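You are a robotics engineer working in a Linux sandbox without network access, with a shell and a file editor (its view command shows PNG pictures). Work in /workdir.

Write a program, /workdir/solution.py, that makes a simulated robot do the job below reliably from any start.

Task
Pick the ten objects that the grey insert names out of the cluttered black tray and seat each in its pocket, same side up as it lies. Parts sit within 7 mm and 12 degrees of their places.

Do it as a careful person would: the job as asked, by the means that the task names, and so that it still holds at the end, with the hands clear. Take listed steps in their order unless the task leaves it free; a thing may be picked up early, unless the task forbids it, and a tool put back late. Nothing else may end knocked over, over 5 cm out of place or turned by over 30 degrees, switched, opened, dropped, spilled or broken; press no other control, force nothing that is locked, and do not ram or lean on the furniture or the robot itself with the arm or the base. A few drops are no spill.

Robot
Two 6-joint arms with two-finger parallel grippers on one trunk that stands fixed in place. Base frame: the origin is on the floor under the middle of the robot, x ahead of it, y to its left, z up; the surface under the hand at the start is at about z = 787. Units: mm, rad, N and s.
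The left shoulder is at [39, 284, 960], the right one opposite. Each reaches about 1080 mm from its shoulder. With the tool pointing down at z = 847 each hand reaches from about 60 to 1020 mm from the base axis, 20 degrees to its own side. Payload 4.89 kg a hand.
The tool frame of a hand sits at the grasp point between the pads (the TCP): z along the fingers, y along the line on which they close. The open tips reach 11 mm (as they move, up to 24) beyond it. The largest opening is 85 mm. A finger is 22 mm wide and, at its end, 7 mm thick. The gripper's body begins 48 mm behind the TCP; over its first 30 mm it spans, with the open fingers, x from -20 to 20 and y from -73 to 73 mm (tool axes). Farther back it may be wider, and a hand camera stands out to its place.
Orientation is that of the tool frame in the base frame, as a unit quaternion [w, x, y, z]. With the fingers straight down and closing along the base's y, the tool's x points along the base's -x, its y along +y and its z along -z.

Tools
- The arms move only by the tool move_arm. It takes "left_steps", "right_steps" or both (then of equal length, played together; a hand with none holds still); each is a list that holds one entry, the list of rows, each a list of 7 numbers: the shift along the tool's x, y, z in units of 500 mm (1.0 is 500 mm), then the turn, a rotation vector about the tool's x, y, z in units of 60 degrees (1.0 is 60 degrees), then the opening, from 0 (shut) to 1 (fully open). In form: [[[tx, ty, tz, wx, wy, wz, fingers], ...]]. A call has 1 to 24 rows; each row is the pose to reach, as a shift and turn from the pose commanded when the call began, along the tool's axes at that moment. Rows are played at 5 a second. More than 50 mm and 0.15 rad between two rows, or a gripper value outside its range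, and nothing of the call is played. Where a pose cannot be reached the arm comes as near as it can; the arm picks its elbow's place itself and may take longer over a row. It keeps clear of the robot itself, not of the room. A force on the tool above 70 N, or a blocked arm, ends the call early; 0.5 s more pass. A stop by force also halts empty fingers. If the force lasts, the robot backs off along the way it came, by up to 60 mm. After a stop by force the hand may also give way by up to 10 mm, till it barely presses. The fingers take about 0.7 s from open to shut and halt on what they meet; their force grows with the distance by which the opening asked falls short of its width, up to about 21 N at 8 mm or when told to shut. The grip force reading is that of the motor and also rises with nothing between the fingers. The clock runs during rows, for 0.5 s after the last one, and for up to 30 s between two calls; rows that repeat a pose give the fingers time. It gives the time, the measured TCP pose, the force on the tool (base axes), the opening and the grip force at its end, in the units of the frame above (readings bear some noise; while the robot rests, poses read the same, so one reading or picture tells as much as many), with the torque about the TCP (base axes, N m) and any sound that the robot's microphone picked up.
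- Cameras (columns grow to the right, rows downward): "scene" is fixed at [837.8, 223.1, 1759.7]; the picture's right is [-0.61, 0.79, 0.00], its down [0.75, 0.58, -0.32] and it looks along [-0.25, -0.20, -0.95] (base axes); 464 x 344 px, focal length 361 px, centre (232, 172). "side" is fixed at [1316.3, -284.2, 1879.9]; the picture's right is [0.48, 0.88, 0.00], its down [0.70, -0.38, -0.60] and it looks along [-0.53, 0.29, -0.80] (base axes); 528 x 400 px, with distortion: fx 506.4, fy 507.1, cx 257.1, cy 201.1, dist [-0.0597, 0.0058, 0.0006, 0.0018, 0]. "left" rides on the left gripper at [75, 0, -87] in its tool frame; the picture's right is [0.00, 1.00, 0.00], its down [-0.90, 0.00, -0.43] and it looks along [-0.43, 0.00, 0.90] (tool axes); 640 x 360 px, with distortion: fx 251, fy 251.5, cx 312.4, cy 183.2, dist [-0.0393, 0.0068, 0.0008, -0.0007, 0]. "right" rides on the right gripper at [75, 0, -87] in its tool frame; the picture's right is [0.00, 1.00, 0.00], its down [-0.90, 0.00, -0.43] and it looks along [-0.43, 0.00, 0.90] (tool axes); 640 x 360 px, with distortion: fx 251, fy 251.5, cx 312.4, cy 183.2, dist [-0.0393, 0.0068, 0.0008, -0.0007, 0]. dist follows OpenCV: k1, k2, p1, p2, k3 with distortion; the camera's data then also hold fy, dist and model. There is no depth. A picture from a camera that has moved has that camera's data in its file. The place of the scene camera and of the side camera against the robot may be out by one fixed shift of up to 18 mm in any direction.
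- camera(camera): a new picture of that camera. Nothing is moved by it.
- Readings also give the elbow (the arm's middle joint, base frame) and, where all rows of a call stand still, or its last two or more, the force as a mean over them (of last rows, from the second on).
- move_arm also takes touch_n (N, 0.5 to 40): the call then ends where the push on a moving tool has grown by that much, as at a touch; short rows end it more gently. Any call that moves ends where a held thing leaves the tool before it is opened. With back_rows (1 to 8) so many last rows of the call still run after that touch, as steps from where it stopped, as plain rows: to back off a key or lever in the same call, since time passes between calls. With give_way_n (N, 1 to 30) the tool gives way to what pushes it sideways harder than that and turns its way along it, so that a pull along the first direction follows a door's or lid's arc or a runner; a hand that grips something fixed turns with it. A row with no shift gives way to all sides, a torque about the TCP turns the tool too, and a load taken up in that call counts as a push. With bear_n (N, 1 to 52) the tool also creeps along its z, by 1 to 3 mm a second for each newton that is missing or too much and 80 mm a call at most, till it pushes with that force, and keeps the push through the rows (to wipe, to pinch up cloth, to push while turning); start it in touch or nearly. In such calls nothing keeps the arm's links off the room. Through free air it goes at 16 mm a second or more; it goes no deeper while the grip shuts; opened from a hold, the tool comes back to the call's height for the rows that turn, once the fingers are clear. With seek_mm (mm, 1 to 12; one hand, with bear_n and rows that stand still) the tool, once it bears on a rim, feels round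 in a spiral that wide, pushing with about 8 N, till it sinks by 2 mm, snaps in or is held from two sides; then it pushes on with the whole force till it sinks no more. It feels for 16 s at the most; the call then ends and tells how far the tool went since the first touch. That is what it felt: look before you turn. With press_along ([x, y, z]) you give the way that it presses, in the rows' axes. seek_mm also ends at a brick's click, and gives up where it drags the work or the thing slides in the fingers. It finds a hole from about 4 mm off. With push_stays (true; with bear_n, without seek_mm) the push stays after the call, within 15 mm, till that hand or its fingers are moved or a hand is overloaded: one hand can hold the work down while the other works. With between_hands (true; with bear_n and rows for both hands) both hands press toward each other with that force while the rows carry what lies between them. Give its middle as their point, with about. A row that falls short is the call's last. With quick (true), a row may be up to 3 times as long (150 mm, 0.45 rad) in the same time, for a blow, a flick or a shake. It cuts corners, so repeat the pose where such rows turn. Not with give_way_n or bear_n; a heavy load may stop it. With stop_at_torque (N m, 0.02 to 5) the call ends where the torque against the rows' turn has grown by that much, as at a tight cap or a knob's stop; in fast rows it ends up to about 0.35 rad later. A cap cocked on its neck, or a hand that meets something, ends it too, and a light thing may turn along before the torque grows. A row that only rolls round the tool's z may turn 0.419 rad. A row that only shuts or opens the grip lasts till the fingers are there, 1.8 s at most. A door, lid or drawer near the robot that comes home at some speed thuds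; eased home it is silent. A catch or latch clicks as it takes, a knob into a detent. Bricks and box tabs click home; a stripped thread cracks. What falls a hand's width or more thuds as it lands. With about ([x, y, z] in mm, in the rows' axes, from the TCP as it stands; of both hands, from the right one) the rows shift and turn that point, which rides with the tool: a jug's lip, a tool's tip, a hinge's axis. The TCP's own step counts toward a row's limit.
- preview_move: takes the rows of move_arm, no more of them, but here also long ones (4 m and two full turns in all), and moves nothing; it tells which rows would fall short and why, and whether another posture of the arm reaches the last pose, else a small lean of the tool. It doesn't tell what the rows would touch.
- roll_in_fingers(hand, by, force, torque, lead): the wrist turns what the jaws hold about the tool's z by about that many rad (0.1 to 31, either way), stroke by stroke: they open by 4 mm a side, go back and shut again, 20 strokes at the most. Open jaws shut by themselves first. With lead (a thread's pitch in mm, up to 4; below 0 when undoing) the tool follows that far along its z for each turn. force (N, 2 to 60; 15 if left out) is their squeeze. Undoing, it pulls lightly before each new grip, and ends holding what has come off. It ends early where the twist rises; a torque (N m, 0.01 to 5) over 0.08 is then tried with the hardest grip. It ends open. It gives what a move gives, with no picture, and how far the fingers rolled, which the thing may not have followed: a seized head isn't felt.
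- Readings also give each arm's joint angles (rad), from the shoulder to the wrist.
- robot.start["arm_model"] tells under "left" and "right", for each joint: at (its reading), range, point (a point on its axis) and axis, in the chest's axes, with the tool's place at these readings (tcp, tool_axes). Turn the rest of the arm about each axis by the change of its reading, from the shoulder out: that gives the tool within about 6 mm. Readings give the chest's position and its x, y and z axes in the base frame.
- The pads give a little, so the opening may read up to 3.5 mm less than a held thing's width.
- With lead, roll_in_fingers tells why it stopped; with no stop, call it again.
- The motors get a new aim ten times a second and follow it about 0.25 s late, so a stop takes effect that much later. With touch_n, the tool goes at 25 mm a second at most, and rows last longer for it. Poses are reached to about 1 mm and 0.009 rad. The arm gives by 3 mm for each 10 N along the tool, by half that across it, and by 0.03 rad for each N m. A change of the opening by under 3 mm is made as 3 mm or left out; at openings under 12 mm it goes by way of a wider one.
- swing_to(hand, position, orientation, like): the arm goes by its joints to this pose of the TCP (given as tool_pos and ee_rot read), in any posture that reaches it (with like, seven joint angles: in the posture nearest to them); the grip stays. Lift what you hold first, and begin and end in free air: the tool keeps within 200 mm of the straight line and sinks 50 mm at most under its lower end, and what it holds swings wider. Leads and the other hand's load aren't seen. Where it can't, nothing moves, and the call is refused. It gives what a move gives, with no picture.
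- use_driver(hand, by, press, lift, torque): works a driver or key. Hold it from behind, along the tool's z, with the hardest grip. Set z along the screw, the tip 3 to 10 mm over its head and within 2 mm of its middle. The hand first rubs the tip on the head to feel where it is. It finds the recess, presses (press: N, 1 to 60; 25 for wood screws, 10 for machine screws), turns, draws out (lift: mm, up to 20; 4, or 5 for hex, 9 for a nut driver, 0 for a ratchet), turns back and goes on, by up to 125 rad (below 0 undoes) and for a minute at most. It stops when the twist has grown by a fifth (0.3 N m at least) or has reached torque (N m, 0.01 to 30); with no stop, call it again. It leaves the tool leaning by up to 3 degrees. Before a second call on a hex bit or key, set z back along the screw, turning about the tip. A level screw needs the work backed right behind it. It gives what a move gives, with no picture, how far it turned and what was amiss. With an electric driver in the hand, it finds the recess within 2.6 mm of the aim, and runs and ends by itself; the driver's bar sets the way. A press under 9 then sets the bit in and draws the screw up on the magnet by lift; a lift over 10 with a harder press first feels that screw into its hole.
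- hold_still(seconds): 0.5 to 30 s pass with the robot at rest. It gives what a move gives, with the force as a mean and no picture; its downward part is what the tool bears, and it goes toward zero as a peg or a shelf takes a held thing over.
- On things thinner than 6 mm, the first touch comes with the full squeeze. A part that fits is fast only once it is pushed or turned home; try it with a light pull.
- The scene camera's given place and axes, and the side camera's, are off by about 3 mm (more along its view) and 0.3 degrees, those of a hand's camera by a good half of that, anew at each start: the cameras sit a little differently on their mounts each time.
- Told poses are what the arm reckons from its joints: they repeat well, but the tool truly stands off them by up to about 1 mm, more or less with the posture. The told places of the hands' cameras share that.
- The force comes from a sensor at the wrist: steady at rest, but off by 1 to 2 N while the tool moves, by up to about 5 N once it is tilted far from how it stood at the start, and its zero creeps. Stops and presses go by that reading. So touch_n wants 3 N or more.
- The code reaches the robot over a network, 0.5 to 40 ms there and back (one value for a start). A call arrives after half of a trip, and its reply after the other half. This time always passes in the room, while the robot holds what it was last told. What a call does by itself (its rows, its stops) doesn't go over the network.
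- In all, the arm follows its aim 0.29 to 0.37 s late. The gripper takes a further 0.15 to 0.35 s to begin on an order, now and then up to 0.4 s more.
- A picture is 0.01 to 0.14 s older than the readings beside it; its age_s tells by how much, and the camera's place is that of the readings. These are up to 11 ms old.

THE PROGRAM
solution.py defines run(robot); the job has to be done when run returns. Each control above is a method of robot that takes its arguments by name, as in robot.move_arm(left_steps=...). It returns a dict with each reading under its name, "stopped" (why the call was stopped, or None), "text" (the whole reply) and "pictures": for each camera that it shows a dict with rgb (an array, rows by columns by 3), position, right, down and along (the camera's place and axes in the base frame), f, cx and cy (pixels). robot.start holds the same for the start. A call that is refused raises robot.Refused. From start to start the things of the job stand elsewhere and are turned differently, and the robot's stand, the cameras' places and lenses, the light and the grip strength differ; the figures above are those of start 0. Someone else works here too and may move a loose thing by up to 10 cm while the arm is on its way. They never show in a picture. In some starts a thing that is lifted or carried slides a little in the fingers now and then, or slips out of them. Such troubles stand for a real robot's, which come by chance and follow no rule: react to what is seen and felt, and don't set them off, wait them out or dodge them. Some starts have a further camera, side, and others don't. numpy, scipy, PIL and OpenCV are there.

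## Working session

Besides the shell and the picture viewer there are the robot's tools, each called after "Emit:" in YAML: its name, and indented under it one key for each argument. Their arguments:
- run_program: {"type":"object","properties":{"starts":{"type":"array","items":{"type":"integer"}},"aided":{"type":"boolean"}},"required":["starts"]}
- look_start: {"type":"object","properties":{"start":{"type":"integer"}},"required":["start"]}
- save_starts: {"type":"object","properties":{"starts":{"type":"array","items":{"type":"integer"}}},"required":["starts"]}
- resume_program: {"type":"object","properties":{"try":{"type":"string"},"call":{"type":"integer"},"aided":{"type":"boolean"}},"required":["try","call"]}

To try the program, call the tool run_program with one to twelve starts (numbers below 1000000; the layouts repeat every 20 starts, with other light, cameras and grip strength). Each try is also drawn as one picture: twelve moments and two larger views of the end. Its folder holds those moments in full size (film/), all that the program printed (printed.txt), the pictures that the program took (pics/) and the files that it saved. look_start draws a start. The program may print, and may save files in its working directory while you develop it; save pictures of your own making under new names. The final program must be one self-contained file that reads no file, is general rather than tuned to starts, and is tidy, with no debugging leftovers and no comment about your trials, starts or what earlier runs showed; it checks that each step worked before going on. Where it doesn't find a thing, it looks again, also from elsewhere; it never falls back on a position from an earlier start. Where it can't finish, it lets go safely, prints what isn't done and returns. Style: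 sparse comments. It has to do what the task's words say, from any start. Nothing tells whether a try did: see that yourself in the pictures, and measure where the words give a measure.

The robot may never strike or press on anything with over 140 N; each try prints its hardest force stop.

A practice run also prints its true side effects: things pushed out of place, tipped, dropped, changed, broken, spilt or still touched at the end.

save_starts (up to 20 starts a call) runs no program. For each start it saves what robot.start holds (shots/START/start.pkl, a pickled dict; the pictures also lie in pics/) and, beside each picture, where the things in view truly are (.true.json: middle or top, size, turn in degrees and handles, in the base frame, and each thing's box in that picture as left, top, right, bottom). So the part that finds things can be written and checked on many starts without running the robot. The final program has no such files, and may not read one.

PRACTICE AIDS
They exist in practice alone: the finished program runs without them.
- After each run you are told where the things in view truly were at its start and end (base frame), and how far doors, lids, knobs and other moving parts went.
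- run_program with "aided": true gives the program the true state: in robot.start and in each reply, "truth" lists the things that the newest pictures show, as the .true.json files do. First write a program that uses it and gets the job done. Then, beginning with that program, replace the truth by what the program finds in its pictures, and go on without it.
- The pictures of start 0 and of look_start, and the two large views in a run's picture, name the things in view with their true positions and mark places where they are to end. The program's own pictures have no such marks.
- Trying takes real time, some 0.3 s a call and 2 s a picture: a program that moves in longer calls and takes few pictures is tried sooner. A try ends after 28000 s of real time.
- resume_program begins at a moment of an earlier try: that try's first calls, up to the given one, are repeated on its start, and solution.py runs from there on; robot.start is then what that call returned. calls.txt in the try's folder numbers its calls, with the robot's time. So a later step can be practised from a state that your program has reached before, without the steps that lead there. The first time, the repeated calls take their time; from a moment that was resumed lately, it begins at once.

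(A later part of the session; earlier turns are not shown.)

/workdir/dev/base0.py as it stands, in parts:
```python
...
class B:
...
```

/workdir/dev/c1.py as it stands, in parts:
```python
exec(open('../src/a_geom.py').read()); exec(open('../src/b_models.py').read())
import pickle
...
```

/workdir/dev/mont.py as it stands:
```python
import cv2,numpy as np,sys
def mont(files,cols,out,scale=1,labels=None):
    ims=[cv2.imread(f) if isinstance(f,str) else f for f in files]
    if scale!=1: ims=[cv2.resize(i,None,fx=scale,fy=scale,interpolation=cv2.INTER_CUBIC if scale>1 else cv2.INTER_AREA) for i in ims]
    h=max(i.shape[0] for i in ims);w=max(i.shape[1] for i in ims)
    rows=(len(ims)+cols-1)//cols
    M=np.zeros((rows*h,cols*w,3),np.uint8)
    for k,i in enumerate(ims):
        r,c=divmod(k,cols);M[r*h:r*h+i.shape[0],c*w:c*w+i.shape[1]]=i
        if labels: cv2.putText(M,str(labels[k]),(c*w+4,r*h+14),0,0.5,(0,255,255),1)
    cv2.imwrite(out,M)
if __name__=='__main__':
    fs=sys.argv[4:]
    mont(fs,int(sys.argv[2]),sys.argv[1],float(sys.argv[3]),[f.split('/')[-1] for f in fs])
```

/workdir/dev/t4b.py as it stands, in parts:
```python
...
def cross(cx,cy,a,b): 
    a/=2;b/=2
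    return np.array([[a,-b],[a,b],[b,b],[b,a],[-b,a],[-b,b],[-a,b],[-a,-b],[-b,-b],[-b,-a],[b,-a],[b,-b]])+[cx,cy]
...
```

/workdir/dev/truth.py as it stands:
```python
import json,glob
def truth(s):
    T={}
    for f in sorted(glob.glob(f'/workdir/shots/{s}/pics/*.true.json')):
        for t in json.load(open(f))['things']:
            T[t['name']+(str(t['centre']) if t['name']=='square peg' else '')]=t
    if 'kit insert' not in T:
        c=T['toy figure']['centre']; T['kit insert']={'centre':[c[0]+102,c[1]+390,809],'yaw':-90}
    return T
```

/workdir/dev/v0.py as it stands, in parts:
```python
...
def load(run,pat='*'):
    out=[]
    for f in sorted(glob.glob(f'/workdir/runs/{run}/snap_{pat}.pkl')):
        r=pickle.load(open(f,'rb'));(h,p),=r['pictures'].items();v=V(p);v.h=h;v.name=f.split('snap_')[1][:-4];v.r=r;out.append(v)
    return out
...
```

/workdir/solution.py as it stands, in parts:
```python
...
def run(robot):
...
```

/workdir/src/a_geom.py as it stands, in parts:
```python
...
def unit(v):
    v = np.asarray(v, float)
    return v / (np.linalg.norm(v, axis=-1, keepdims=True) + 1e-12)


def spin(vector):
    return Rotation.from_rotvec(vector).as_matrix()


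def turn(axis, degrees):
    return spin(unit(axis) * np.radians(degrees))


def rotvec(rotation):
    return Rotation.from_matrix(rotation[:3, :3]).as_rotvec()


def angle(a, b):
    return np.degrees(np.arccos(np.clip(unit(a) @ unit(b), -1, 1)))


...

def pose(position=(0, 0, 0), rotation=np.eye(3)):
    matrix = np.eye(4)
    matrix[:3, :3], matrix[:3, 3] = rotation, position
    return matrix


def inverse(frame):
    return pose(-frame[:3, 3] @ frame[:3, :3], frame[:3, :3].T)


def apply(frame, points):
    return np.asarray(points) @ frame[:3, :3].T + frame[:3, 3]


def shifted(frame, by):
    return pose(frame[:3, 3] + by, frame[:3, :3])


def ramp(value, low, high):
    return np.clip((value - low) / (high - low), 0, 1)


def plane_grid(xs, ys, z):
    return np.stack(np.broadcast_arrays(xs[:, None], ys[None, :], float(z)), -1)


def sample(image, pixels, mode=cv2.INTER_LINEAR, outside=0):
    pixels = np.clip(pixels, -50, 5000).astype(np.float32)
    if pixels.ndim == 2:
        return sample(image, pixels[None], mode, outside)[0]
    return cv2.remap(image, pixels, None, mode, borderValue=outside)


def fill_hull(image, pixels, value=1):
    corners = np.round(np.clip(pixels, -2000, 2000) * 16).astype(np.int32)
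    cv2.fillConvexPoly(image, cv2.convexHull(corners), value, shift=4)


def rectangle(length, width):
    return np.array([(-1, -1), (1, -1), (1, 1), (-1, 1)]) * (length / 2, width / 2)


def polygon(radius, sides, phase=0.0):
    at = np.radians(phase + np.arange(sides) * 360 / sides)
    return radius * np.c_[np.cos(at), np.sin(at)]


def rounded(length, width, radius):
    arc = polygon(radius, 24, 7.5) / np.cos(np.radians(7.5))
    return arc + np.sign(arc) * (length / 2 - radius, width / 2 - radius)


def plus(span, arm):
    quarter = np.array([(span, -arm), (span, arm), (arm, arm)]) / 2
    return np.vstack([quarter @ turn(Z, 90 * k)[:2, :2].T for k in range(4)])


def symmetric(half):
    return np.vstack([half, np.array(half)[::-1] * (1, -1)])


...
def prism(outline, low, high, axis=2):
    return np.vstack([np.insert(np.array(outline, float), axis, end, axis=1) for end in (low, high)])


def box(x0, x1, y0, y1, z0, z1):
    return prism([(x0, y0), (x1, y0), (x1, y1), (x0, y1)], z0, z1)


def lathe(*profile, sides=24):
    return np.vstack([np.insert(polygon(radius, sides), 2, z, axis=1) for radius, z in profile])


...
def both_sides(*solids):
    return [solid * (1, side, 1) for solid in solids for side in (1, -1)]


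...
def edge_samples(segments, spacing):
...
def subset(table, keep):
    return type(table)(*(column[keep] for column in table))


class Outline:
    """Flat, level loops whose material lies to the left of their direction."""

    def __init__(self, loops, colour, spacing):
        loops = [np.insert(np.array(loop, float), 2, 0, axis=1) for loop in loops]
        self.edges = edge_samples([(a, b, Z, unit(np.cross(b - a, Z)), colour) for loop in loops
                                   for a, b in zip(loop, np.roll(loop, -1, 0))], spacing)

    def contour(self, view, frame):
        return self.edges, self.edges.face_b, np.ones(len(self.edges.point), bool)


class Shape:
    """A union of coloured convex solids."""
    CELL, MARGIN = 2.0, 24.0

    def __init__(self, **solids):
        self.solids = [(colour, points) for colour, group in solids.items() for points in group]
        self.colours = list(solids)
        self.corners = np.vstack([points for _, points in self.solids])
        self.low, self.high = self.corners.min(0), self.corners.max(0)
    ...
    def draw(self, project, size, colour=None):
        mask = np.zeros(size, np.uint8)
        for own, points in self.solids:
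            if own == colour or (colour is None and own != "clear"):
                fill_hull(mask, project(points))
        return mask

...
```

View /workdir/view/a.png

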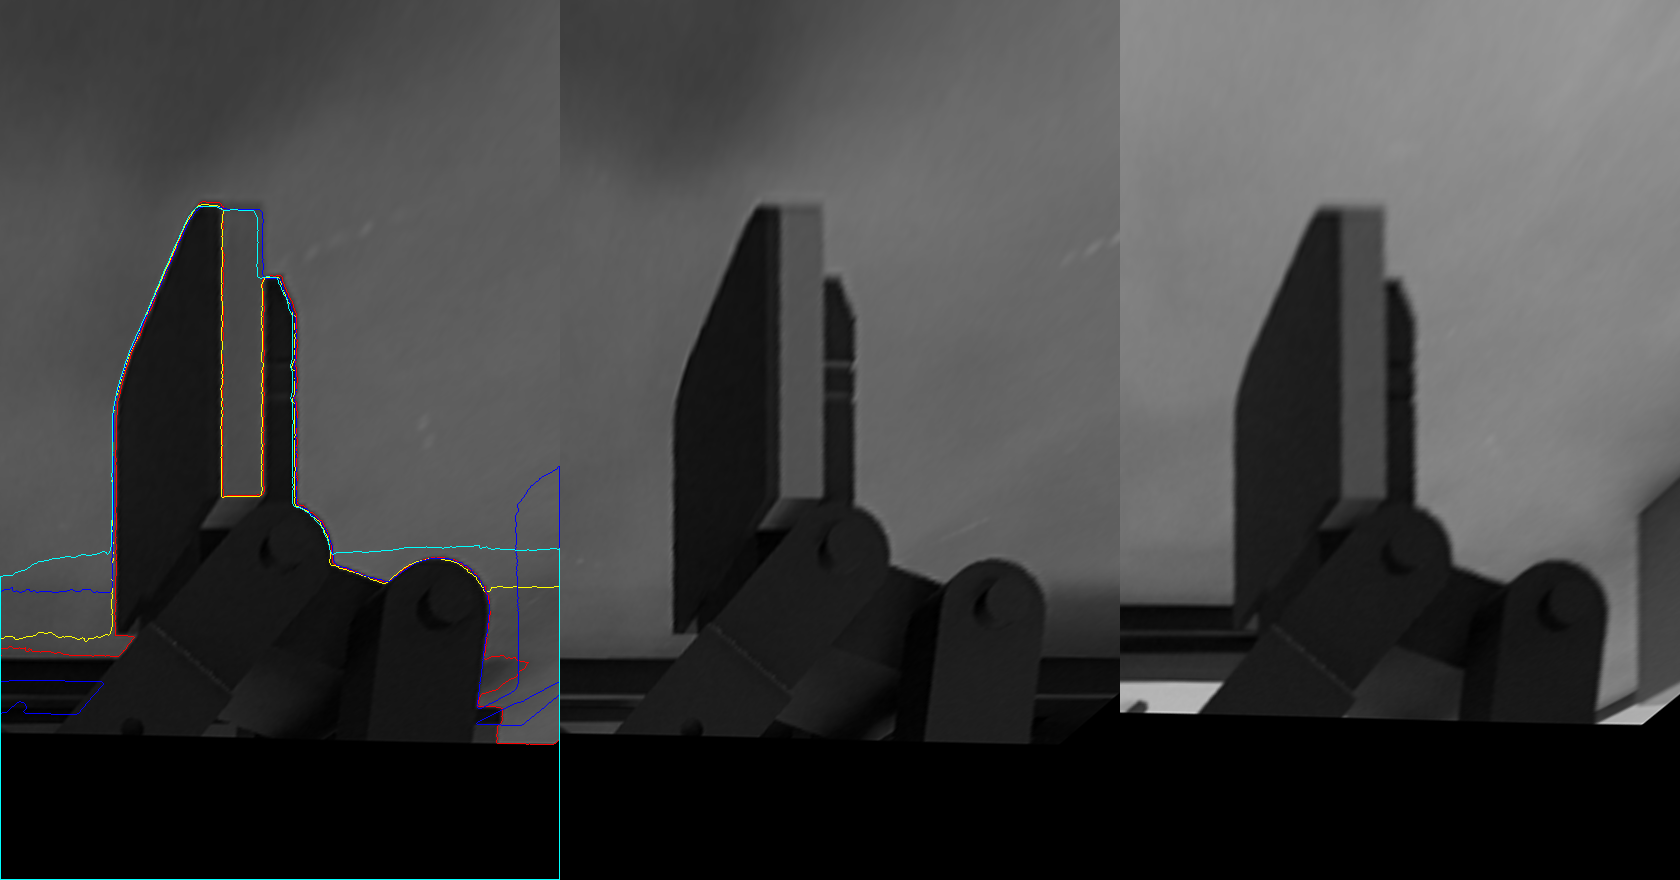

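```bash
cd /workdir; python - <<'EOF'
s=open('src/a_geom.py').read()
a=s.index('class Outline:'); b=s.index('class Shape:')
s=s[:a]+'''class Outline:
    """Flat loops with the material to the left of their direction, and walls of some depth below."""

    def __init__(self, loops, colour, spacing, depth=0.0):
        loops = [np.insert(np.array(loop, float), 2, 0, axis=1) for loop in loops]
        self.depth = depth
        self.edges = edge_samples([(a, b, Z, unit(np.cross(b - a, Z)), colour) for loop in loops
                                   for a, b in zip(loop, np.roll(loop, -1, 0))], spacing)

    def contour(self, view, frame):
        edges = self.edges
        sight = apply(inverse(frame), view.eye) - edges.point
        wall_pixels = view.focal[0] * self.depth * (sight * edges.face_b).sum(1) / (sight * sight).sum(1)
        edges = subset(edges, (wall_pixels <= 0) | (wall_pixels > 4))
        return edges, edges.face_b, np.ones(len(edges.point), bool)


'''+s[b:]
open('src/a_geom.py','w').write(s)
EOF
cat >> src/b_models.py <<'EOF'

FIGURE_POCKET = symmetric([
    (74, 2.8), (68.5, 13), (57.4, 18.8), (51.5, 18.6), (46.2, 16.7), (42.5, 18.2), (25.8, 49.3), (19.5, 53.7),
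    (17.5, 59.7), (14.3, 62.2), (0.5, 62.4), (-9, 53.2), (-10.5, 47.2), (-4.3, 40), (-4.5, 37.5), (-7.5, 35.5),
    (-13.4, 35.4), (-43.5, 41.8), (-49.8, 44.3), (-56, 43), (-68, 44.3), (-72.2, 42), (-74.3, 39), (-73.7, 18.2),
    (-66.3, 13), (-62.2, 7.4), (-52, 3.7), (-50, 0.5)])

# Each pocket's middle on the insert, its outline and the colour of its floor.
Pocket = namedtuple("Pocket", "centre outline colour")
POCKETS = {
    "spool": Pocket((150, 92), polygon(18.5, 24), "purple"),
    "cross": Pocket((150, 10), plus(36.6, 16.6), "white"),
    "hex": Pocket((80, -8), polygon(20.4, 6, 30), "green"),
    "tape": Pocket((5, -8), polygon(26.2, 32), "red"),
    "statuette": Pocket((150, -98), rectangle(63.6, 75.6), "brown"),
    "step block": Pocket((-130, 40), rectangle(104.6, 39.6), "orange"),
    "figure": Pocket((-112, -72), FIGURE_POCKET, "yellow"),
    "connector": Pocket((-112, 112), rectangle(142.6, 42.6), "crimson"),
    "stamp": Pocket((32, -98), rectangle(93.6, 66.6), "white"),
    "hook pack": Pocket((40, 90), rectangle(77.6, 65.6), "blue"),
}

TABLE_Z, BOARD_Z, FLOOR_Z, INSERT_Z, RIM_Z, CLUTTER_Z = 787.0, 800.0, 803.0, 819.0, 862.0, 890.0
INSERT_EDGE, TRAY_EDGE, TRAY_FLOOR = rectangle(400, 300), rounded(507, 432, 40), np.array([211.5, 174.0])
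TRAY_SLOPE = 0.55
INSERT = Outline([INSERT_EDGE] + [pocket.outline[::-1] + pocket.centre for pocket in POCKETS.values()],
                 "grey", 4, INSERT_Z - FLOOR_Z)
TRAY = Outline([TRAY_EDGE], "black", 8)


# ---------------------------------------------------------------- the gripper, in its tool frame

WIDEST = 85.0
CAMERA_MOUNT = pose((75, 0, -87), turn(Y, -25.5) @ turn(Z, 90))

# The open fingers' outline as their own camera sees it, drawn on a plane through them.
FINGER_PLANE = pose((6, 0, 0), np.array([Y, Z, X]).T)
FINGERS = Outline([symmetric([
    (77, -70), (81, -36.8), (80.6, -33.6), (78.7, -31.2), (75.2, -29.7), (71.5, -30.3), (68.2, -32.8),
    (61.3, -30.4), (61.2, -27.8), (60.1, -25.2), (56.9, -22.8), (56.9, 0.6), (55, 5.4), (52.7, 5.4), (52.7, 14.3),
    (44.9, 14.4), (43.1, 12.1), (36.4, -3.6), (34.2, -10.5), (34.2, -39.3), (36.5, -39.5), (9, -70)])], "black", 1.5)


def tip_length(opening):
    """How far the finger tips reach beyond the TCP."""
    return np.sqrt(57.15 ** 2 - (opening / 2 - 4.9) ** 2) - 32.3


@lru_cache(maxsize=None)
def finger_solids(opening):
    gap, tip = opening / 2, tip_length(opening)
    knuckle = (0, np.interp(gap, (0, 17, 42), (54, 58, 61)), np.interp(gap, (0, 17, 42), (-62, -74, -90)))
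    joint = prism(polygon(8, 8), -14, 14, axis=0)
    return both_sides(
        box(-11, 11, gap, gap + 7, tip - 38, tip), box(-8, 8, gap + 7, gap + 13, tip - 38, tip - 8),
        prism([(gap, tip - 38), (gap + 15, tip - 38), (gap + 31, tip - 48), (5, -70), (5, -52)], -17, 17, axis=0),
        np.vstack([joint + (0, gap + 24, tip - 48), joint + knuckle]))


HAND_SOLIDS = [box(-20, 20, -40, 40, -100, -48), box(37, 100, -15, 15, -125, -80), box(-54, -28, -20, 20, -120, -80),
               lathe((38, -90), (42, -240), sides=12)]


def wire_points(solids, spacing):
    """Points along the edges of solids and across their faces."""
    points = []
    for corners in solids:
        for triangle in corners[ConvexHull(corners).simplices]:
            for a, b in zip(triangle, np.roll(triangle, 1, 0)):
                points.append(np.linspace(a, b, 2 + int(np.linalg.norm(a - b) / spacing)))
    return np.unique(np.vstack(points).round(1), axis=0)


HAND_POINTS = wire_points(HAND_SOLIDS, 16)


@lru_cache(maxsize=None)
def finger_points(opening):
    return wire_points(finger_solids(opening), 9)
EOF
cat > src/c_vision.py <<'EOF'


# ---------------------------------------------------------------- seeing

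# Hue, its spread, and the least saturation.
HUES = {"purple": (264, 12, 0.3), "green": (135, 22, 0.3), "yellow": (54, 13, 0.22), "blue": (229, 9, 0.35),
        "orange": (10, 6, 0.5), "red": (2, 8, 0.4), "crimson": (356, 6, 0.45), "brown": (13, 9, 0.3),
        "plum": (305, 35, 0.12)}


class View:
    """One picture and the pose of its camera."""

    def __init__(self, picture, camera=None):
        self.rgb = picture["rgb"].astype(np.float32)
        self.size = self.rgb.shape[:2]
        self.camera = self.told_pose(picture) if camera is None else camera
        self.focal = np.array([picture["f"], picture.get("fy", picture["f"])])
        self.centre = np.array([picture["cx"], picture["cy"]])
        self.distortion = picture.get("dist", np.zeros(5))
        self.blocked = np.zeros(self.size, np.uint8)
        self.maps = {}

    @staticmethod
    def told_pose(picture):
        axes = np.array([picture["right"], picture["down"], picture["along"]]).T
        return pose(picture["position"], Rotation.from_matrix(axes).as_matrix())

    @property
    def eye(self):
        return self.camera[:3, 3]

    def distort(self, x, y):
        k1, k2, p1, p2, k3 = self.distortion
        r2 = np.minimum(x * x + y * y, 4)
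        gain = 1 + r2 * (k1 + r2 * (k2 + r2 * k3))
        return np.stack([x * gain + 2 * p1 * x * y + p2 * (r2 + 2 * x * x),
                         y * gain + 2 * p2 * x * y + p1 * (r2 + 2 * y * y)], -1)

    def project(self, points):
        local = (points - self.eye) @ self.camera[:3, :3]
        depth = np.maximum(local[..., 2], 0.1 * np.linalg.norm(local, axis=-1))
        return self.distort(local[..., 0] / depth, local[..., 1] / depth) * self.focal + self.centre

    def cast(self, pixel, z):
        """The point at that height which the pixel shows."""
        told = ray = (pixel - self.centre) / self.focal
        for _ in range(5):
            ray = ray + told - self.distort(*ray)
        ray = self.camera[:3, :3] @ (*ray, 1)
        return self.eye + ray * (z - self.eye[2]) / min(ray[2], -0.1)

    def block(self, solids, margin):
        mask = np.zeros(self.size, np.uint8)
        for points in solids:
            fill_hull(mask, self.project(points))
        self.blocked |= grow(mask, margin)

    def silhouette(self, shape, frame):
        return shape.draw(lambda points: self.project(apply(frame, points)), self.size)

    def covered(self, things):
        mask = np.zeros(self.size, np.uint8)
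        for shape, frame in things:
            mask |= self.silhouette(shape, frame)
        return grow(mask, 1) | self.blocked

    @cached_property
    def smooth(self):
        return cv2.GaussianBlur(self.rgb, (0, 0), 0.7)

    @cached_property
    def hsv(self):
        rgb = self.smooth
        high, low = rgb.max(2), rgb.min(2)
        greys = rgb[(high > 50) & (high < 240) & (high - low < 0.25 * high)]
        cast = np.median(greys / greys.mean(1, keepdims=True), 0) if len(greys) > 2000 else np.ones(3)
        cast = 1 + (cast - 1) * ramp(high, 255, 240)[..., None]
        return cv2.split(cv2.cvtColor((rgb / cast).astype(np.float32), cv2.COLOR_RGB2HSV))

    def colour(self, name):
        """How much each pixel is of that colour, from 0 to 1."""
        if name not in self.maps:
            hue, saturation, value = self.hsv
            if name in HUES:
                middle, spread, least = HUES[name]
                share = (ramp(np.abs((hue - middle + 180) % 360 - 180), 1.7 * spread, spread)
                         * ramp(saturation, 0.6 * least, least) * ramp(saturation * value, 5, 11))
                if name == "brown":
                    share *= 1 - ramp(saturation, 0.72, 0.82) * ramp(value, 90, 130)
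            elif name == "black":
                share = ramp(value, 130, 70)
            else:
                dim, bright = {"grey": (50, 100), "white": (25, 70), "bright": (90, 230), "clear": (256, 257)}[name]
                share = ramp(saturation, 0.3, 0.18) * ramp(value, dim, bright)
            self.maps[name] = share.astype(np.float32)
        return self.maps[name]


def grow(mask, pixels):
    return cv2.dilate(mask, cv2.getStructuringElement(cv2.MORPH_ELLIPSE, (2 * pixels + 1,) * 2))


Matches = namedtuple("Matches", "point normal target weight length rim")


def match_edges(view, contour, frame, reach, covered):
    """For each edge point in sight, the likeliest picture edge within reach pixels across it."""
    edges, out, rim = contour
    pixels = view.project(apply(frame, edges.point))
    free = sample(covered, pixels, cv2.INTER_NEAREST, outside=1) == 0 if len(pixels) else np.zeros(0, bool)
    if not free.any():
        return None
    edges, out, rim, pixels = subset(edges, free), out[free], rim[free], pixels[free]
    tangent = view.project(apply(frame, edges.point + edges.along)) - pixels
    normal = unit(tangent[:, ::-1] * (1, -1))
    normal *= np.sign(((view.project(apply(frame, edges.point + out)) - pixels) * normal).sum(1))[:, None]
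    steps = np.arange(-reach - 2, reach + 2.1, 0.5)
    lines = pixels[:, None] + steps[None, :, None] * normal[:, None]
    profile = sample(view.smooth, lines)
    own = np.zeros(lines.shape[:2], np.float32)
    for colour in set(edges.colour):
        own[edges.colour == colour] = sample(view.colour(colour), lines[edges.colour == colour])

    change = profile[:, 4:-2] - profile[:, 2:-4]
    strength = np.linalg.norm(change, axis=2)
    before, here, after = strength[:, :-2], strength[:, 1:-1], strength[:, 2:]
    hued = np.isin(edges.colour, list(HUES))
    beyond = np.where(rim[:, None], 1 - 0.75 * own[:, 8:], own[:, 8:])
    score = own[:, :-8] * np.where(hued[:, None], beyond, 1) * ramp(here, 2, 6) * here / (here + 10)
    score *= (here >= before) & (here > after)
    score *= (edges.colour != "black")[:, None] | (change[:, 1:-1].sum(2) > 0)
    hidden = sample(covered, lines, cv2.INTER_NEAREST, outside=1)
    score *= (hidden[:, :-8] == 0) & (hidden[:, 8:] == 0)
    best = (score * np.exp(-(steps[4:-4] / reach) ** 2)).argmax(1)
    before, here, after, score = (column[np.arange(len(best)), best] for column in (before, here, after, score))
    offset = steps[4:-4][best] + np.clip(0.25 * (after - before) / (2 * here - before - after + 1e-6), -0.3, 0.3)
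    length = np.linalg.norm(tangent, axis=1) * edges.length
    return Matches(edges.point, normal, pixels + offset[:, None] * normal, ramp(score, 0.05, 0.5), length, rim)


# How far a pose may stray from its guess: mm along and degrees about the axes of a pivot.
STANDING, LOOSE = (30, 30, 0.05, 0.03, 0.03, 30), (30, 30, 8, 10, 10, 30)
Fit = namedtuple("Fit", "frame support pixels")


def align(model, views, guess, pivot, slack, reach=8, others=()):
    """Move a model from the guess until its edges lie on the pictures' edges."""
    covers = [view.covered(others) for view in views]
    stiffness = 1 / np.r_[slack[:3], np.radians(slack[3:])] ** 2
    state, frame = np.zeros(6), guess
    for width in [w for w in (24, 14, 8, 4, 2) if w <= reach]:
        contours = [model.contour(view, frame) for view in views]
        for _ in range(2):
            found = [(view, match_edges(view, contour, frame, width, cover))
                     for view, contour, cover in zip(views, contours, covers)]
            found = [(view, matches) for view, matches in found if matches]
            for scale in (0.7 * width, 0.4 * width, 0.25 * width + 0.2):
                hessian, pull = np.diag(stiffness), -stiffness * state
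                for view, matches in found:
                    points = apply(frame, matches.point)
                    pixels = view.project(points)
                    error = ((matches.target - pixels) * matches.normal).sum(1)
                    slope = np.stack([((view.project(points + axis) - pixels) * matches.normal).sum(1)
                                      for axis in pivot[:3, :3].T], 1)
                    rows = np.c_[slope, np.cross(apply(inverse(pivot), points) - state[:3], slope)]
                    weight = matches.weight * matches.length / 4 * np.where(matches.rim, 1, 0.5)
                    weight = weight / (1 + (error / scale) ** 2) ** 2
                    hessian = hessian + rows.T @ (rows * weight[:, None])
                    pull = pull + rows.T @ (weight * error)
                state = state + np.linalg.solve(hessian, pull)
                frame = pivot @ pose(state[:3], spin(state[3:])) @ inverse(pivot) @ guess
    agreeing = total = 0.0
    for view, matches in found:
        error = ((matches.target - view.project(apply(frame, matches.point))) * matches.normal).sum(1)
        length = matches.length * np.where(matches.rim, 1, 0.5)
        agreeing += (length * ramp(matches.weight, 0, 0.5) * ramp(np.abs(error), 2, 1)).sum()
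        total += length.sum()
    return Fit(frame, agreeing / max(total, 1), total)


def shape_colour(view, shape):
    return np.max([view.colour(colour) for colour in shape.colours], 0)


def fit_shape(shape, views, guess, slack=STANDING, reach=8, others=(), pivot=None):
    """Align a shape; its support also counts how much of it is in sight and has the right colour."""
    pivot = pose(apply(guess, shape.middle)) if pivot is None else pivot
    fit = align(shape, views, guess, pivot, slack, reach, others)
    coloured = area = best_share = 0.0
    for view in views:
        covered = view.covered(others)
        inside = (view.silhouette(shape, fit.frame) > 0) & (covered == 0)
        coloured += shape_colour(view, shape)[inside].sum()
        area += inside.sum()
        hidden = sample(covered, view.project(apply(fit.frame, shape.skin)), cv2.INTER_NEAREST, outside=1)
        best_share = max(best_share, 1 - hidden.mean())
    return fit._replace(support=fit.support * ramp(coloured / max(area, 1), 0.3, 0.8) * ramp(best_share, 0.15, 0.4))


def template(view, shape, frame):
    """How the shape should show in a colour map, with a rim round it, and where that patch begins."""
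    pixels = view.project(apply(frame, shape.corners))
    origin = np.floor(pixels.min(0)).astype(int) - 5
    size = tuple(np.minimum(np.ceil(pixels.max(0)).astype(int) + 6 - origin, 400)[::-1])
    body = np.zeros(size, np.uint8)
    for colour, points in shape.solids:
        points = apply(frame, points)
        if colour == "white":
            points = points[points[:, 2] > points[:, 2].max() - 13]
        if colour != "clear":
            fill_hull(body, view.project(points) - origin)
    rim = grow(body, 4) - grow(body, 1)
    return (body / max(body.sum(), 1) - 0.6 * rim / max(rim.sum(), 1)).astype(np.float32), origin


def propose(view, shape, attitudes, settle, ignored, within):
    """Likely poses of a shape in one picture, best first. settle(point, attitude) stands it on the ground."""
    likeness = np.max([view.colour("bright" if colour == "white" else colour) for colour in shape.colours], 0)
    likeness[ignored > 0] = 0.25
    mark = view.colour("plum") * (ignored == 0) if "plum" in shape.colours else likeness * (ignored == 0)
    scale = view.focal[0] / (view.eye[2] - INSERT_Z)
    blobs = cv2.GaussianBlur(mark, (0, 0), 0.25 * shape.radius * scale)
    blobs -= 0.8 * cv2.blur(mark, (int(3 * shape.radius * scale),) * 2)
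    peaks = np.argwhere((blobs == ndimage.maximum_filter(blobs, int(shape.radius * scale))) & (blobs > 0.08))
    pad, proposals, seeds = 450, [], 0
    likeness = cv2.copyMakeBorder(likeness, pad, pad, pad, pad, cv2.BORDER_CONSTANT, value=0.25)
    for pixel in sorted(peaks[:, ::-1], key=lambda p: -blobs[p[1], p[0]]):
        point = view.cast(pixel, FLOOR_Z + shape.middle[2])
        if seeds == 8 or not within(point) or angle(point - view.eye, -Z) > 60:
            continue
        seeds += 1
        span = int(0.7 * shape.radius * scale) + 2
        for attitude in attitudes:
            height = apply(settle(point, attitude), shape.middle)[2]
            middle = view.cast(pixel, height)
            patch, origin = template(view, shape, pose(middle - attitude @ shape.middle, attitude))
            left, top = np.maximum(origin + pad - span, 0)
            window = likeness[top:top + patch.shape[0] + 2 * span, left:left + patch.shape[1] + 2 * span]
            _, score, _, at = cv2.minMaxLoc(cv2.matchTemplate(window, patch, cv2.TM_CCORR))
            proposals.append((score, settle(view.cast(pixel + np.subtract(at, span), height), attitude)))
    return sorted(proposals, key=lambda proposal: -proposal[0])


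MAP_CELL = 6.0
MAP_X, MAP_Y = np.arange(50, 1450, MAP_CELL), np.arange(-950, 950, MAP_CELL)


def mosaic(views, layers, z):
    """The mean of the views' layers on a level plane; 0 where none sees it."""
    total = count = 0
    for view in views:
        pixels = view.project(plane_grid(MAP_X, MAP_Y, z))
        free = (sample(view.blocked, pixels, cv2.INTER_NEAREST, outside=1) == 0)[..., None]
        total = total + np.stack([sample(layer, pixels) for layer in layers(view)], -1) * free
        count = count + free
    return (total / np.maximum(count, 1)).astype(np.float32)


def search_plane(chart, patches, z, headings):
    """The pose at which a flat pattern of (outline, layer weights) best matches a mosaic."""
    half, results = 62, []
    for heading in headings:
        pattern = np.zeros((2 * half + 1, 2 * half + 1, chart.shape[2]), np.float32)
        for outline, weights in patches:
            cells = outline @ turn(Z, heading)[:2, :2].T / MAP_CELL + half
            cv2.fillPoly(pattern, [np.round(cells[:, ::-1] * 16).astype(np.int32)], weights, shift=4)
        _, score, _, (column, row) = cv2.minMaxLoc(cv2.matchTemplate(chart, pattern, cv2.TM_CCORR))
        results.append((score, pose((MAP_X[row + half], MAP_Y[column + half], z), turn(Z, heading))))
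    return max(results, key=lambda result: result[0])[1]


def find_insert(views):
    def layers(view):
        reds = np.max([view.colour(colour) for colour in ("orange", "crimson", "brown")], 0)
        return view.colour("grey") - 0.5, view.colour("yellow"), reds, view.colour("blue")

    weights = {"yellow": (0, 4, 0, 0), "blue": (0, 0, 0, 4), "white": (1, 0, 0, 0), "green": (0,) * 4,
               "purple": (0,) * 4}
    patches = [(rectangle(430, 330), (-2, 0, 0, 0)), (INSERT_EDGE, (1, -1, -1, -1))]
    patches += [(pocket.outline + pocket.centre, weights.get(pocket.colour, (0, 0, 4, 0)))
                for pocket in POCKETS.values()]
    guess = search_plane(mosaic(views, layers, INSERT_Z), patches, INSERT_Z, range(0, 360, 5))
    return align(INSERT, views, guess, guess, STANDING)


def find_tray(views):
    def layers(view):
        return [np.log(np.clip(view.hsv[2], 12, 70) / 35)]

    patches = [(rounded(543, 468, 58), (1,)), (TRAY_EDGE, (-1,)), (rectangle(430, 355), (0.1,))]
    guess = search_plane(mosaic(views, layers, RIM_Z), patches, RIM_Z, range(-90, 90, 3))
    return align(TRAY, views, guess, guess, STANDING)
EOF
cd dev; cat > lib.py <<'EOF'
import pickle,glob,time,sys,os
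for _f in sorted(glob.glob('/workdir/src/[a-e]_*.py')): exec(compile(open(_f).read(),_f,'exec'))
from mont import mont
from truth import truth
np.set_printoptions(suppress=True,linewidth=200,precision=2)
N={'spool':'spool','cross':'cross block','hex':'hex prism','tape':'round tape measure','statuette':'printed statuette','step block':'printed step block','figure':'toy figure','connector':'pipe connector','stamp':'self-inking stamp','hook pack':'wall hook pack'}
def tpose(n,t):
    F=pose([*t['centre'][:2],t['foot_top_z'][0]],turn(Z,t['yaw']+(90 if n!='stamp' else -90)))
    if n=='stamp': F=F@pose([10,0,1])
    return F
def handview(pic,pos,width,mount=CAMERA_MOUNT):
    tool=pose(pos,View.told_pose(pic)[:3,:3]@CAMERA_MOUNT[:3,:3].T)
    v=View(pic,tool@mount); v.tool=tool
    v.block([apply(tool,s) for s in finger_solids(round(width))+HAND_SOLIDS[:1]],4); return v
def snaps(run,pat,mounts={}):
    out=[]
    for f in sorted(glob.glob(f'/workdir/runs/{run}/snap_{pat}.pkl')):
        r=pickle.load(open(f,'rb'));(h,p),=r['pictures'].items()
        if 'last' in r: pos,w=r['last'][h+'_tool_pos'],r['last'][h+'_gripper_width']
        else: pos,w=(View.told_pose(p)@inverse(CAMERA_MOUNT))[:3,3],85
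        v=handview(p,pos,w,mounts.get(h,CAMERA_MOUNT));v.h=h;v.name=f.split('snap_')[1][:-4];v.r=r;out.append(v)
    return out
def overlay(v,items,k=2,crop=None,gam=.8):
    im=cv2.resize((255*(v.rgb[:,:,::-1]/255)**gam).astype(np.uint8),None,fx=k,fy=k,interpolation=cv2.INTER_CUBIC)
    cs=cv2.findContours(cv2.resize(v.blocked,None,fx=k,fy=k,interpolation=0),1,1)[0]; cv2.polylines(im,cs,True,(90,90,0))
    for m,F in items:
        e,o,r=m.contour(v,F)
        for u,rr in zip(v.project(apply(F,e.point)),r):
            if abs(u).max()<2000: cv2.circle(im,tuple((((u+.5)*k-.5)*16).astype(int).tolist()),12,(255,255,0) if rr else (255,0,255),-1,cv2.LINE_AA,4)
    if crop:
        m,F=items[0]; c=np.clip(v.project(apply(F,m.middle)).astype(int),crop,np.array(v.size[::-1])-crop)
        im=im[(c[1]-crop)*k:(c[1]+crop)*k,(c[0]-crop)*k:(c[0]+crop)*k]
    return im
def diff(A,B): return np.r_[A[:3,3]-B[:3,3],np.degrees(rotvec(A@inverse(B)))].round(1)
EOF
cat > u1.py <<'EOF'
from lib import *
M={}
for run,pat in(('004_start3','014_fing'),('007_start1','*fing')):
  for v in snaps(run,pat):
    v.blocked[:]=0; t=time.time()
    f=align(FINGERS,[v],v.tool@FINGER_PLANE,v.camera,(3,3,3,.15,.15,.15),14)
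    m=FINGER_PLANE@inverse(f.frame)@v.camera; M[run[-1],v.h]=m
    print(v.h,m[:3,3]-[75,0,-87],1000*rotvec(inverse(CAMERA_MOUNT)@m),f.support,time.time()-t)
pickle.dump(M,open('mounts.pkl','wb'))
for v in snaps('004_start3','*ins',{'left':M['3','left']}):
    G=pose([693,167,819],turn(Z,1)); t=time.time()
    f=align(INSERT,[v],G,G,STANDING); g=align(INSERT,[v],f.frame,f.frame,(3,3,1,.2,.2,1),4)
    print(v.name,diff(f.frame,pose([690,170,819])),diff(g.frame,pose([690,170,819])),round(f.support,2),round(time.time()-t,2))
ims=[]
for s in range(20):
    st=pickle.load(open(f'../shots/{s}/start.pkl','rb')); T=truth(s); I=pose(T['kit insert']['centre'][:2]+[819])
    vs=[handview(p,st[c+'_tool_pos'],85) if c in('left','right') else View(p) for c,p in st['pictures'].items()]
    t=time.time(); f=find_insert(vs); t1=time.time(); g=find_tray(vs)
    print(s,len(vs),diff(f.frame,I),round(f.support,2),diff(g.frame,shifted(I,[29,-384,43])),round(g.support,2),round(t1-t,1),round(time.time()-t1,1))
EOF
python u1.py
```

```text
left [ 1.67  0.25 -3.66] [-0.62  0.82 -0.4 ] 0.3433859502073718 0.07774639129638672
right [ 0.75 -0.99 -1.03] [ 0.8  -0.12  0.35] 0.28626205092287865 0.08165764808654785
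left [-0.87 -0.35  0.34] [ 0.02 -0.28  0.16] 0.3299643417617465 0.09747314453125
000_ins [ 0.5 -0.8  0.   0.   0.  -0.2] [-0.1 -0.9  0.9  0.1 -0.1 -0.2] 1.0 0.11
001_ins [-0.2 -1.   0.1  0.   0.1 -0.2] [-0.1 -1.3  0.8 -0.  -0.  -0.2] 0.99 0.09
002_ins [-0.7 -1.2  0.1 -0.   0.1 -0.2] [-0.5 -1.1  1.3  0.  -0.1 -0.2] 0.97 0.11
003_ins [-0.2 -0.8  0.1  0.  -0.  -0.1] [-0.2 -1.   0.7 -0.  -0.1 -0.2] 0.96 0.1
004_ins [-0.7 -0.9  0.1 -0.  -0.  -0.3] [-0.8 -0.4  1.  -0.  -0.1 -0.2] 0.92 0.1
005_ins [-0.4 -0.6  0.1 -0.  -0.1 -0.2] [-0.5 -0.2  0.8 -0.  -0.1 -0.2] 0.95 0.1
006_ins [-0.2 -0.2  0.1 -0.  -0.1 -0.2] [-0.2 -0.2  0.7  0.  -0.2 -0.2] 0.99 0.1
007_ins [-0.4 -1.1  0.1 -0.  -0.1 -0.3] [-1.  -0.9  1.2  0.1 -0.1 -0.3] 0.92 0.11
008_ins [ 0.8 -0.5  0.1  0.  -0.  -0.2] [ 0.6 -0.8  0.7  0.1  0.  -0.2] 0.96 0.11
009_ins [ 0.7 -0.9  0.1  0.  -0.  -0.3] [ 0.1 -1.2  1.   0.1  0.  -0.2] 0.9 0.11
010_ins [-0.2 -0.7  0.1 -0.  -0.  -0.2] [-0.7 -0.5  1.3 -0.1 -0.1 -0.2] 0.93 0.11
011_ins [-0.5 -0.   0.1 -0.  -0.  -0.2] [-0.6  0.2  0.5 -0.1 -0.1 -0.2] 0.98 0.1
012_ins [-0.4  0.8  0.1  0.  -0.  -0.3] [-0.2  0.7  1.  -0.1  0.1 -0.3] 0.97 0.11
013_ins [-0.8  0.   0.1 -0.   0.  -0.4] [-0.6  0.2  0.8 -0.1  0.1 -0.2] 0.96 0.11
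0 4 [-2.3  5.2 -0.   0.  -0.   1.5] 0.56 [-0.5  5.5  0.  -0.  -0.   0.7] 0.52 1.3 0.1
1 4 [ 0.3  0.1  0.   0.  -0.   0. ] 0.59 [-4.9 -4.5  0.  -0.   0.  -3.1] 0.37 1.1 0.2
2 4 [-4.5 -1.4  0.  -0.   0.   0.2] 0.56 [-0.7 10.5  0.  -0.  -0.  -2.2] 0.48 1.1 0.1
3 4 [-1.3 -2.2 -0.  -0.  -0.   0.2] 0.56 [19.  -1.6  0.   0.   0.   1.6] 0.44 1.0 0.1
4 4 [-6.8  5.5  0.   0.  -0.   1.3] 0.44 [-13.  -13.3  -0.    0.   -0.    0.1] 0.54 1.0 0.1
5 4 [-14.9  -8.8   0.   -0.    0.   -0.4] 0.48 [-22.5   0.6  -0.   -0.   -0.   -4.2] 0.25 1.3 0.2
6 4 [-2.7  0.8  0.  -0.   0.  -0. ] 0.68 [17.1 -4.5  0.  -0.   0.  -0. ] 0.63 1.3 0.1
7 4 [-1.8 -0.8 -0.  -0.  -0.  -0.1] 0.53 [-13.2  -3.5  -0.    0.   -0.    0.1] 0.38 1.5 0.2
8 4 [-2.2 -0.7 -0.  -0.   0.   0.1] 0.51 [12.4  1.3  0.   0.  -0.   2.7] 0.35 1.5 0.2
9 4 [-1.1 15.2  0.   0.  -0.   0.3] 0.53 [ 3.2 12.2  0.  -0.  -0.  -1.1] 0.49 1.5 0.2
10 4 [-2.4 -1.5 -0.  -0.   0.   0.1] 0.61 [11.4 -4.1  0.   0.   0.   1.3] 0.46 1.5 0.2
11 4 [ 0.3 -1.5  0.  -0.  -0.  -0.2] 0.52 [  7.5 -11.5   0.   -0.   -0.   -0.4] 0.58 1.5 0.2
12 4 [-1.3  1.1  0.   0.  -0.   0.1] 0.46 [-10.4   8.6   0.   -0.    0.   -1.8] 0.55 1.5 0.2
13 4 [ 0.6  0.6  0.   0.  -0.   0.3] 0.67 [-1.1  3.4  0.  -0.   0.  -2. ] 0.39 1.3 0.2
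14 4 [-5.9 -2.9  0.  -0.   0.   0.8] 0.55 [-3.8 -4.2  0.  -0.  -0.  -0.1] 0.55 1.3 0.2
15 4 [-11.2  -0.8  -0.   -0.   -0.    0.8] 0.4 [-6.9 -2.8  0.   0.   0.   2.9] 0.34 1.3 0.2
16 4 [-0.5  1.1 -0.   0.   0.   0.3] 0.53 [ 13.  -11.6  -0.   -0.   -0.   -0.6] 0.41 1.3 0.2
17 4 [-1.8 -1.1 -0.  -0.   0.   0.1] 0.69 [ 5.3 10.3  0.  -0.   0.  -1.9] 0.36 1.1 0.2
18 4 [-2.5 -1.9 -0.   0.   0.  -0. ] 0.75 [ 3.3 -8.2  0.   0.   0.   0.4] 0.59 1.3 0.2
19 4 [-0.5 -2.9  0.  -0.  -0.   0. ] 0.62 [ 2.8  1.6  0.  -0.   0.  -0.2] 0.48 1.4 0.2
```

```bash
cd /workdir; python - <<'EOF'
s=open('src/b_models.py').read()
a=s.index('FINGER_PLANE ='); b=s.index('def tip_length')
s=s[:a]+'''FINGER_PLANE = pose((6, 0, 0), np.array([Z, Y, -X]).T)
FINGERS = Outline([symmetric([
    (-70, 9), (-39.5, 36.5), (-39.3, 34.2), (-10.5, 34.2), (-3.6, 36.4), (12.1, 43.1), (14.4, 44.9), (14.3, 52.7),
    (5.4, 52.7), (5.4, 55), (0.6, 56.9), (-22.8, 56.9), (-25.2, 60.1), (-27.8, 61.2), (-30.4, 61.3), (-32.8, 68.2),
    (-30.3, 71.5), (-29.7, 75.2), (-31.2, 78.7), (-33.6, 80.6), (-36.8, 81), (-70, 77)])], "black", 1.5)


'''+s[b:]
open('src/b_models.py','w').write(s)
EOF
cd dev; sed -i 's/^for s in range(20):/for s in range(0):/' u1.py; python u1.py
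```

```text
left [ 1.01  0.61 -3.14] [-1.12  1.39 -2.54] 0.8233010003081873 0.09589242935180664
right [ 1.14 -0.8  -1.1 ] [-0.47 -1.76  3.11] 0.8233777983371321 0.0889897346496582
left [-0.73 -0.31  0.32] [-0.34 -0.62  1.35] 0.783974225021087 0.0771934986114502
000_ins [ 1.1 -0.3  0.   0.  -0.  -0.1] [ 0.7 -0.4  0.5  0.1 -0.1 -0.1] 0.99 0.08
001_ins [ 0.4 -0.6  0.   0.   0.  -0.1] [ 0.3 -0.7  0.2 -0.  -0.1 -0.1] 0.99 0.08
002_ins [ 0.3 -0.5  0.1 -0.   0.  -0.1] [ 0.2 -0.4  0.8  0.  -0.1 -0.1] 0.99 0.11
003_ins [ 0.3 -0.7 -0.  -0.  -0.  -0. ] [ 0.3 -0.7  0.  -0.  -0.1 -0.1] 0.96 0.11
004_ins [-0.  -0.1  0.1 -0.  -0.  -0.1] [-0.1 -0.1  0.3 -0.  -0.1 -0.1] 0.97 0.1
005_ins [ 0.3 -0.1  0.1 -0.  -0.1 -0.1] [ 0.2 -0.   0.1 -0.  -0.1 -0.1] 0.97 0.1
006_ins [ 0.4 -0.   0.1  0.  -0.1 -0.1] [ 0.4 -0.1 -0.   0.  -0.2 -0.1] 0.99 0.1
007_ins [ 0.5 -0.8  0.1 -0.  -0.1 -0.2] [-0.1 -0.6  1.   0.  -0.1 -0.2] 0.96 0.11
008_ins [ 0.5 -0.   0.   0.   0.  -0.1] [ 0.6 -0.1  0.2  0.1  0.  -0.1] 0.99 0.11
009_ins [ 0.1 -0.   0.1  0.  -0.  -0.1] [-0.  -0.2  0.6  0.1 -0.  -0.1] 0.97 0.13
010_ins [ 0.1 -1.   0.1 -0.  -0.  -0.1] [-0.1 -0.9  0.8 -0.1 -0.1 -0.1] 0.98 0.12
011_ins [ 0.1 -0.6  0.  -0.  -0.  -0.1] [ 0.  -0.6  0.1 -0.1 -0.1 -0.1] 0.98 0.11
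012_ins [-0.6 -0.2  0.1 -0.  -0.  -0.2] [-0.6 -0.3  0.6 -0.1  0.1 -0.2] 0.97 0.12
013_ins [-1.  -0.5  0.1 -0.   0.  -0.1] [-1.  -0.4  0.3 -0.1  0.1 -0.1] 0.99 0.12
```

```bash
cd /workdir/dev; cat > u2.py <<'EOF'
from lib import *
T=truth(3); SYM={'spool':1,'tape':1,'hex':60,'cross':90}
vs=snaps('003_start3','*')
for n,S in SHAPES.items():
    t=time.time(); S.skin; print(n,len(S.edges.point),len(S.skin),round(time.time()-t,2))
ims=[]
for vi in (12,13):
  v=vs[vi]; items=[]
  for n,S in SHAPES.items():
    F=tpose(n,T[N[n]]); t=time.time()
    settle=lambda p,R: pose([*(p-R@S.middle)[:2],803],R)
    P=propose(v,S,[turn(Z,a) for a in range(0,SYM.get(n,360),10)],settle,v.blocked,lambda p:p[1]<0)
    t1=time.time(); C=[]
    for sc,G in P:
        if len(C)<6 and all(np.abs(apply(G,S.corners)-apply(H,S.corners)).max()>S.radius*.5 for _,H,_ in C): C.append((sc,G,fit_shape(S,[v],G,reach=4)))
    C.sort(key=lambda c:-c[2].support*c[0])
    print(n,[(round(c[0],2),round(c[2].support,2),diff(c[2].frame,F)[[0,1,5]].tolist()) for c in C[:3]],round(t1-t,2),round(time.time()-t1,2))
    if C: items.append((S,C[0][2].frame))
  ims.append(overlay(v,items,3)[:700,150:1750])
mont(ims,1,'../view/a.png')
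EOF
python u2.py | sed 's/np.float64//g'
```

```text
spool 504 256 0.03
cross 200 236 0.01
hex 168 226 0.01
tape 528 262 0.05
statuette 1986 956 0.56
step block 280 833 0.1
figure 3164 1516 1.27
connector 1715 822 0.23
stamp 652 1028 0.09
hook pack 500 812 0.06
spool [(0.93, (0.85), [0.3, 1.6, 0.2])] 0.06 0.02
cross [(0.69, (0.82), [0.7, 1.5, 0.1]), (0.63, (0.82), [0.7, 1.5, 90.1]), (0.49, (0.66), [238.0, -38.7, 50.7])] 0.09 0.06
hex [(0.97, (0.86), [0.4, 1.4, -59.6]), (0.22, (0.0), [90.1, 6.6, -36.7]), (0.22, (0.0), [90.4, 7.0, -91.9])] 0.03 0.05
tape [(0.7, (0.48), [190.2, 59.4, -4.9]), (0.78, (0.34), [105.9, -123.4, -0.1]), (0.61, (0.38), [0.2, 1.6, 2.9])] 0.02 0.05
statuette [(0.93, (0.92), [-0.7, 1.1, -0.3]), (0.86, (0.68), [-0.5, 1.2, 179.7]), (0.77, (0.57), [5.4, 6.4, -91.0])] 0.54 0.1
step block [(0.87, (0.88), [0.9, 3.0, 0.0]), (0.6, (0.49), [206.6, 245.9, -149.6]), (0.68, (0.41), [6.9, -9.9, 167.4])] 0.47 0.07
figure [(0.85, (0.93), [0.8, 1.7, -0.2]), (0.62, (0.31), [1.0, 1.5, -154.7]), (0.64, (0.29), [-1.9, 2.6, 154.2])] 0.31 0.12
connector [(0.73, (0.77), [-1.5, 3.9, -0.3]), (0.67, (0.21), [2.4, 0.2, 171.1]), (0.45, (0.2), [158.8, 122.5, -59.1])] 0.38 0.08
stamp [(0.49, (0.39), [1.9, 4.0, 0.5]), (0.41, (0.13), [3.1, 12.3, 94.2]), (0.41, (0.12), [1.4, 1.0, 28.0])] 0.48 0.09
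hook pack [(0.83, (0.86), [-0.7, 2.5, 179.8]), (0.83, (0.86), [-0.7, 2.5, -0.1]), (0.67, (0.5), [-4.6, 14.5, 89.8])] 0.24 0.1
spool [(0.97, (0.81), [0.2, 0.6, 5.8])] 0.05 0.01
cross [(0.86, (0.86), [0.7, 0.2, 0.1]), (0.72, (0.86), [0.7, 0.2, 90.1]), (0.48, (0.45), [222.7, -41.3, 65.5])] 0.09 0.06
hex [(0.95, (0.93), [0.3, -0.1, -60.0]), (0.31, (0.03), [94.6, 9.4, -88.8]), (0.31, (0.02), [92.5, 7.4, -37.0])] 0.06 0.09
tape [(0.83, (0.57), [-1.9, 2.8, -20.6]), (0.67, (0.32), [-97.1, -35.2, -3.6]), (0.61, (0.32), [2.1, -107.6, -0.7])] 0.03 0.08
statuette [(0.36, (0.04), [-187.6, -244.6, 82.4]), (0.37, (0.03), [-168.7, -236.6, 28.0]), (0.33, (0.03), [-167.6, -238.0, 110.9])] 0.72 0.13
step block [(0.84, (0.79), [0.7, 2.9, 0.8]), (0.62, (0.2), [23.1, -16.6, 145.4]), (0.58, (0.2), [6.1, -0.4, 173.5])] 0.64 0.1
figure [(0.8, (0.81), [0.7, 1.2, -0.2]), (0.6, (0.23), [-0.7, 1.0, -154.9]), (0.6, (0.22), [-6.7, 2.3, 152.6])] 0.29 0.14
connector [(0.47, (0.28), [5.1, 4.5, 0.1]), (0.4, (0.31), [5.3, 8.7, 12.0]), (0.47, (0.17), [-1.6, -9.4, 161.5])] 0.33 0.08
stamp [(0.39, (0.38), [111.9, 135.1, -98.8]), (0.42, (0.32), [103.4, 159.5, 130.8]), (0.44, (0.22), [1.8, 4.6, 0.4])] 0.39 0.11
hook pack [(0.59, (0.8), [-1.8, 2.6, -0.2]), (0.59, (0.8), [-1.8, 2.6, 179.8]), (0.54, (0.4), [-5.5, 14.7, -90.1])] 0.23 0.06
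```

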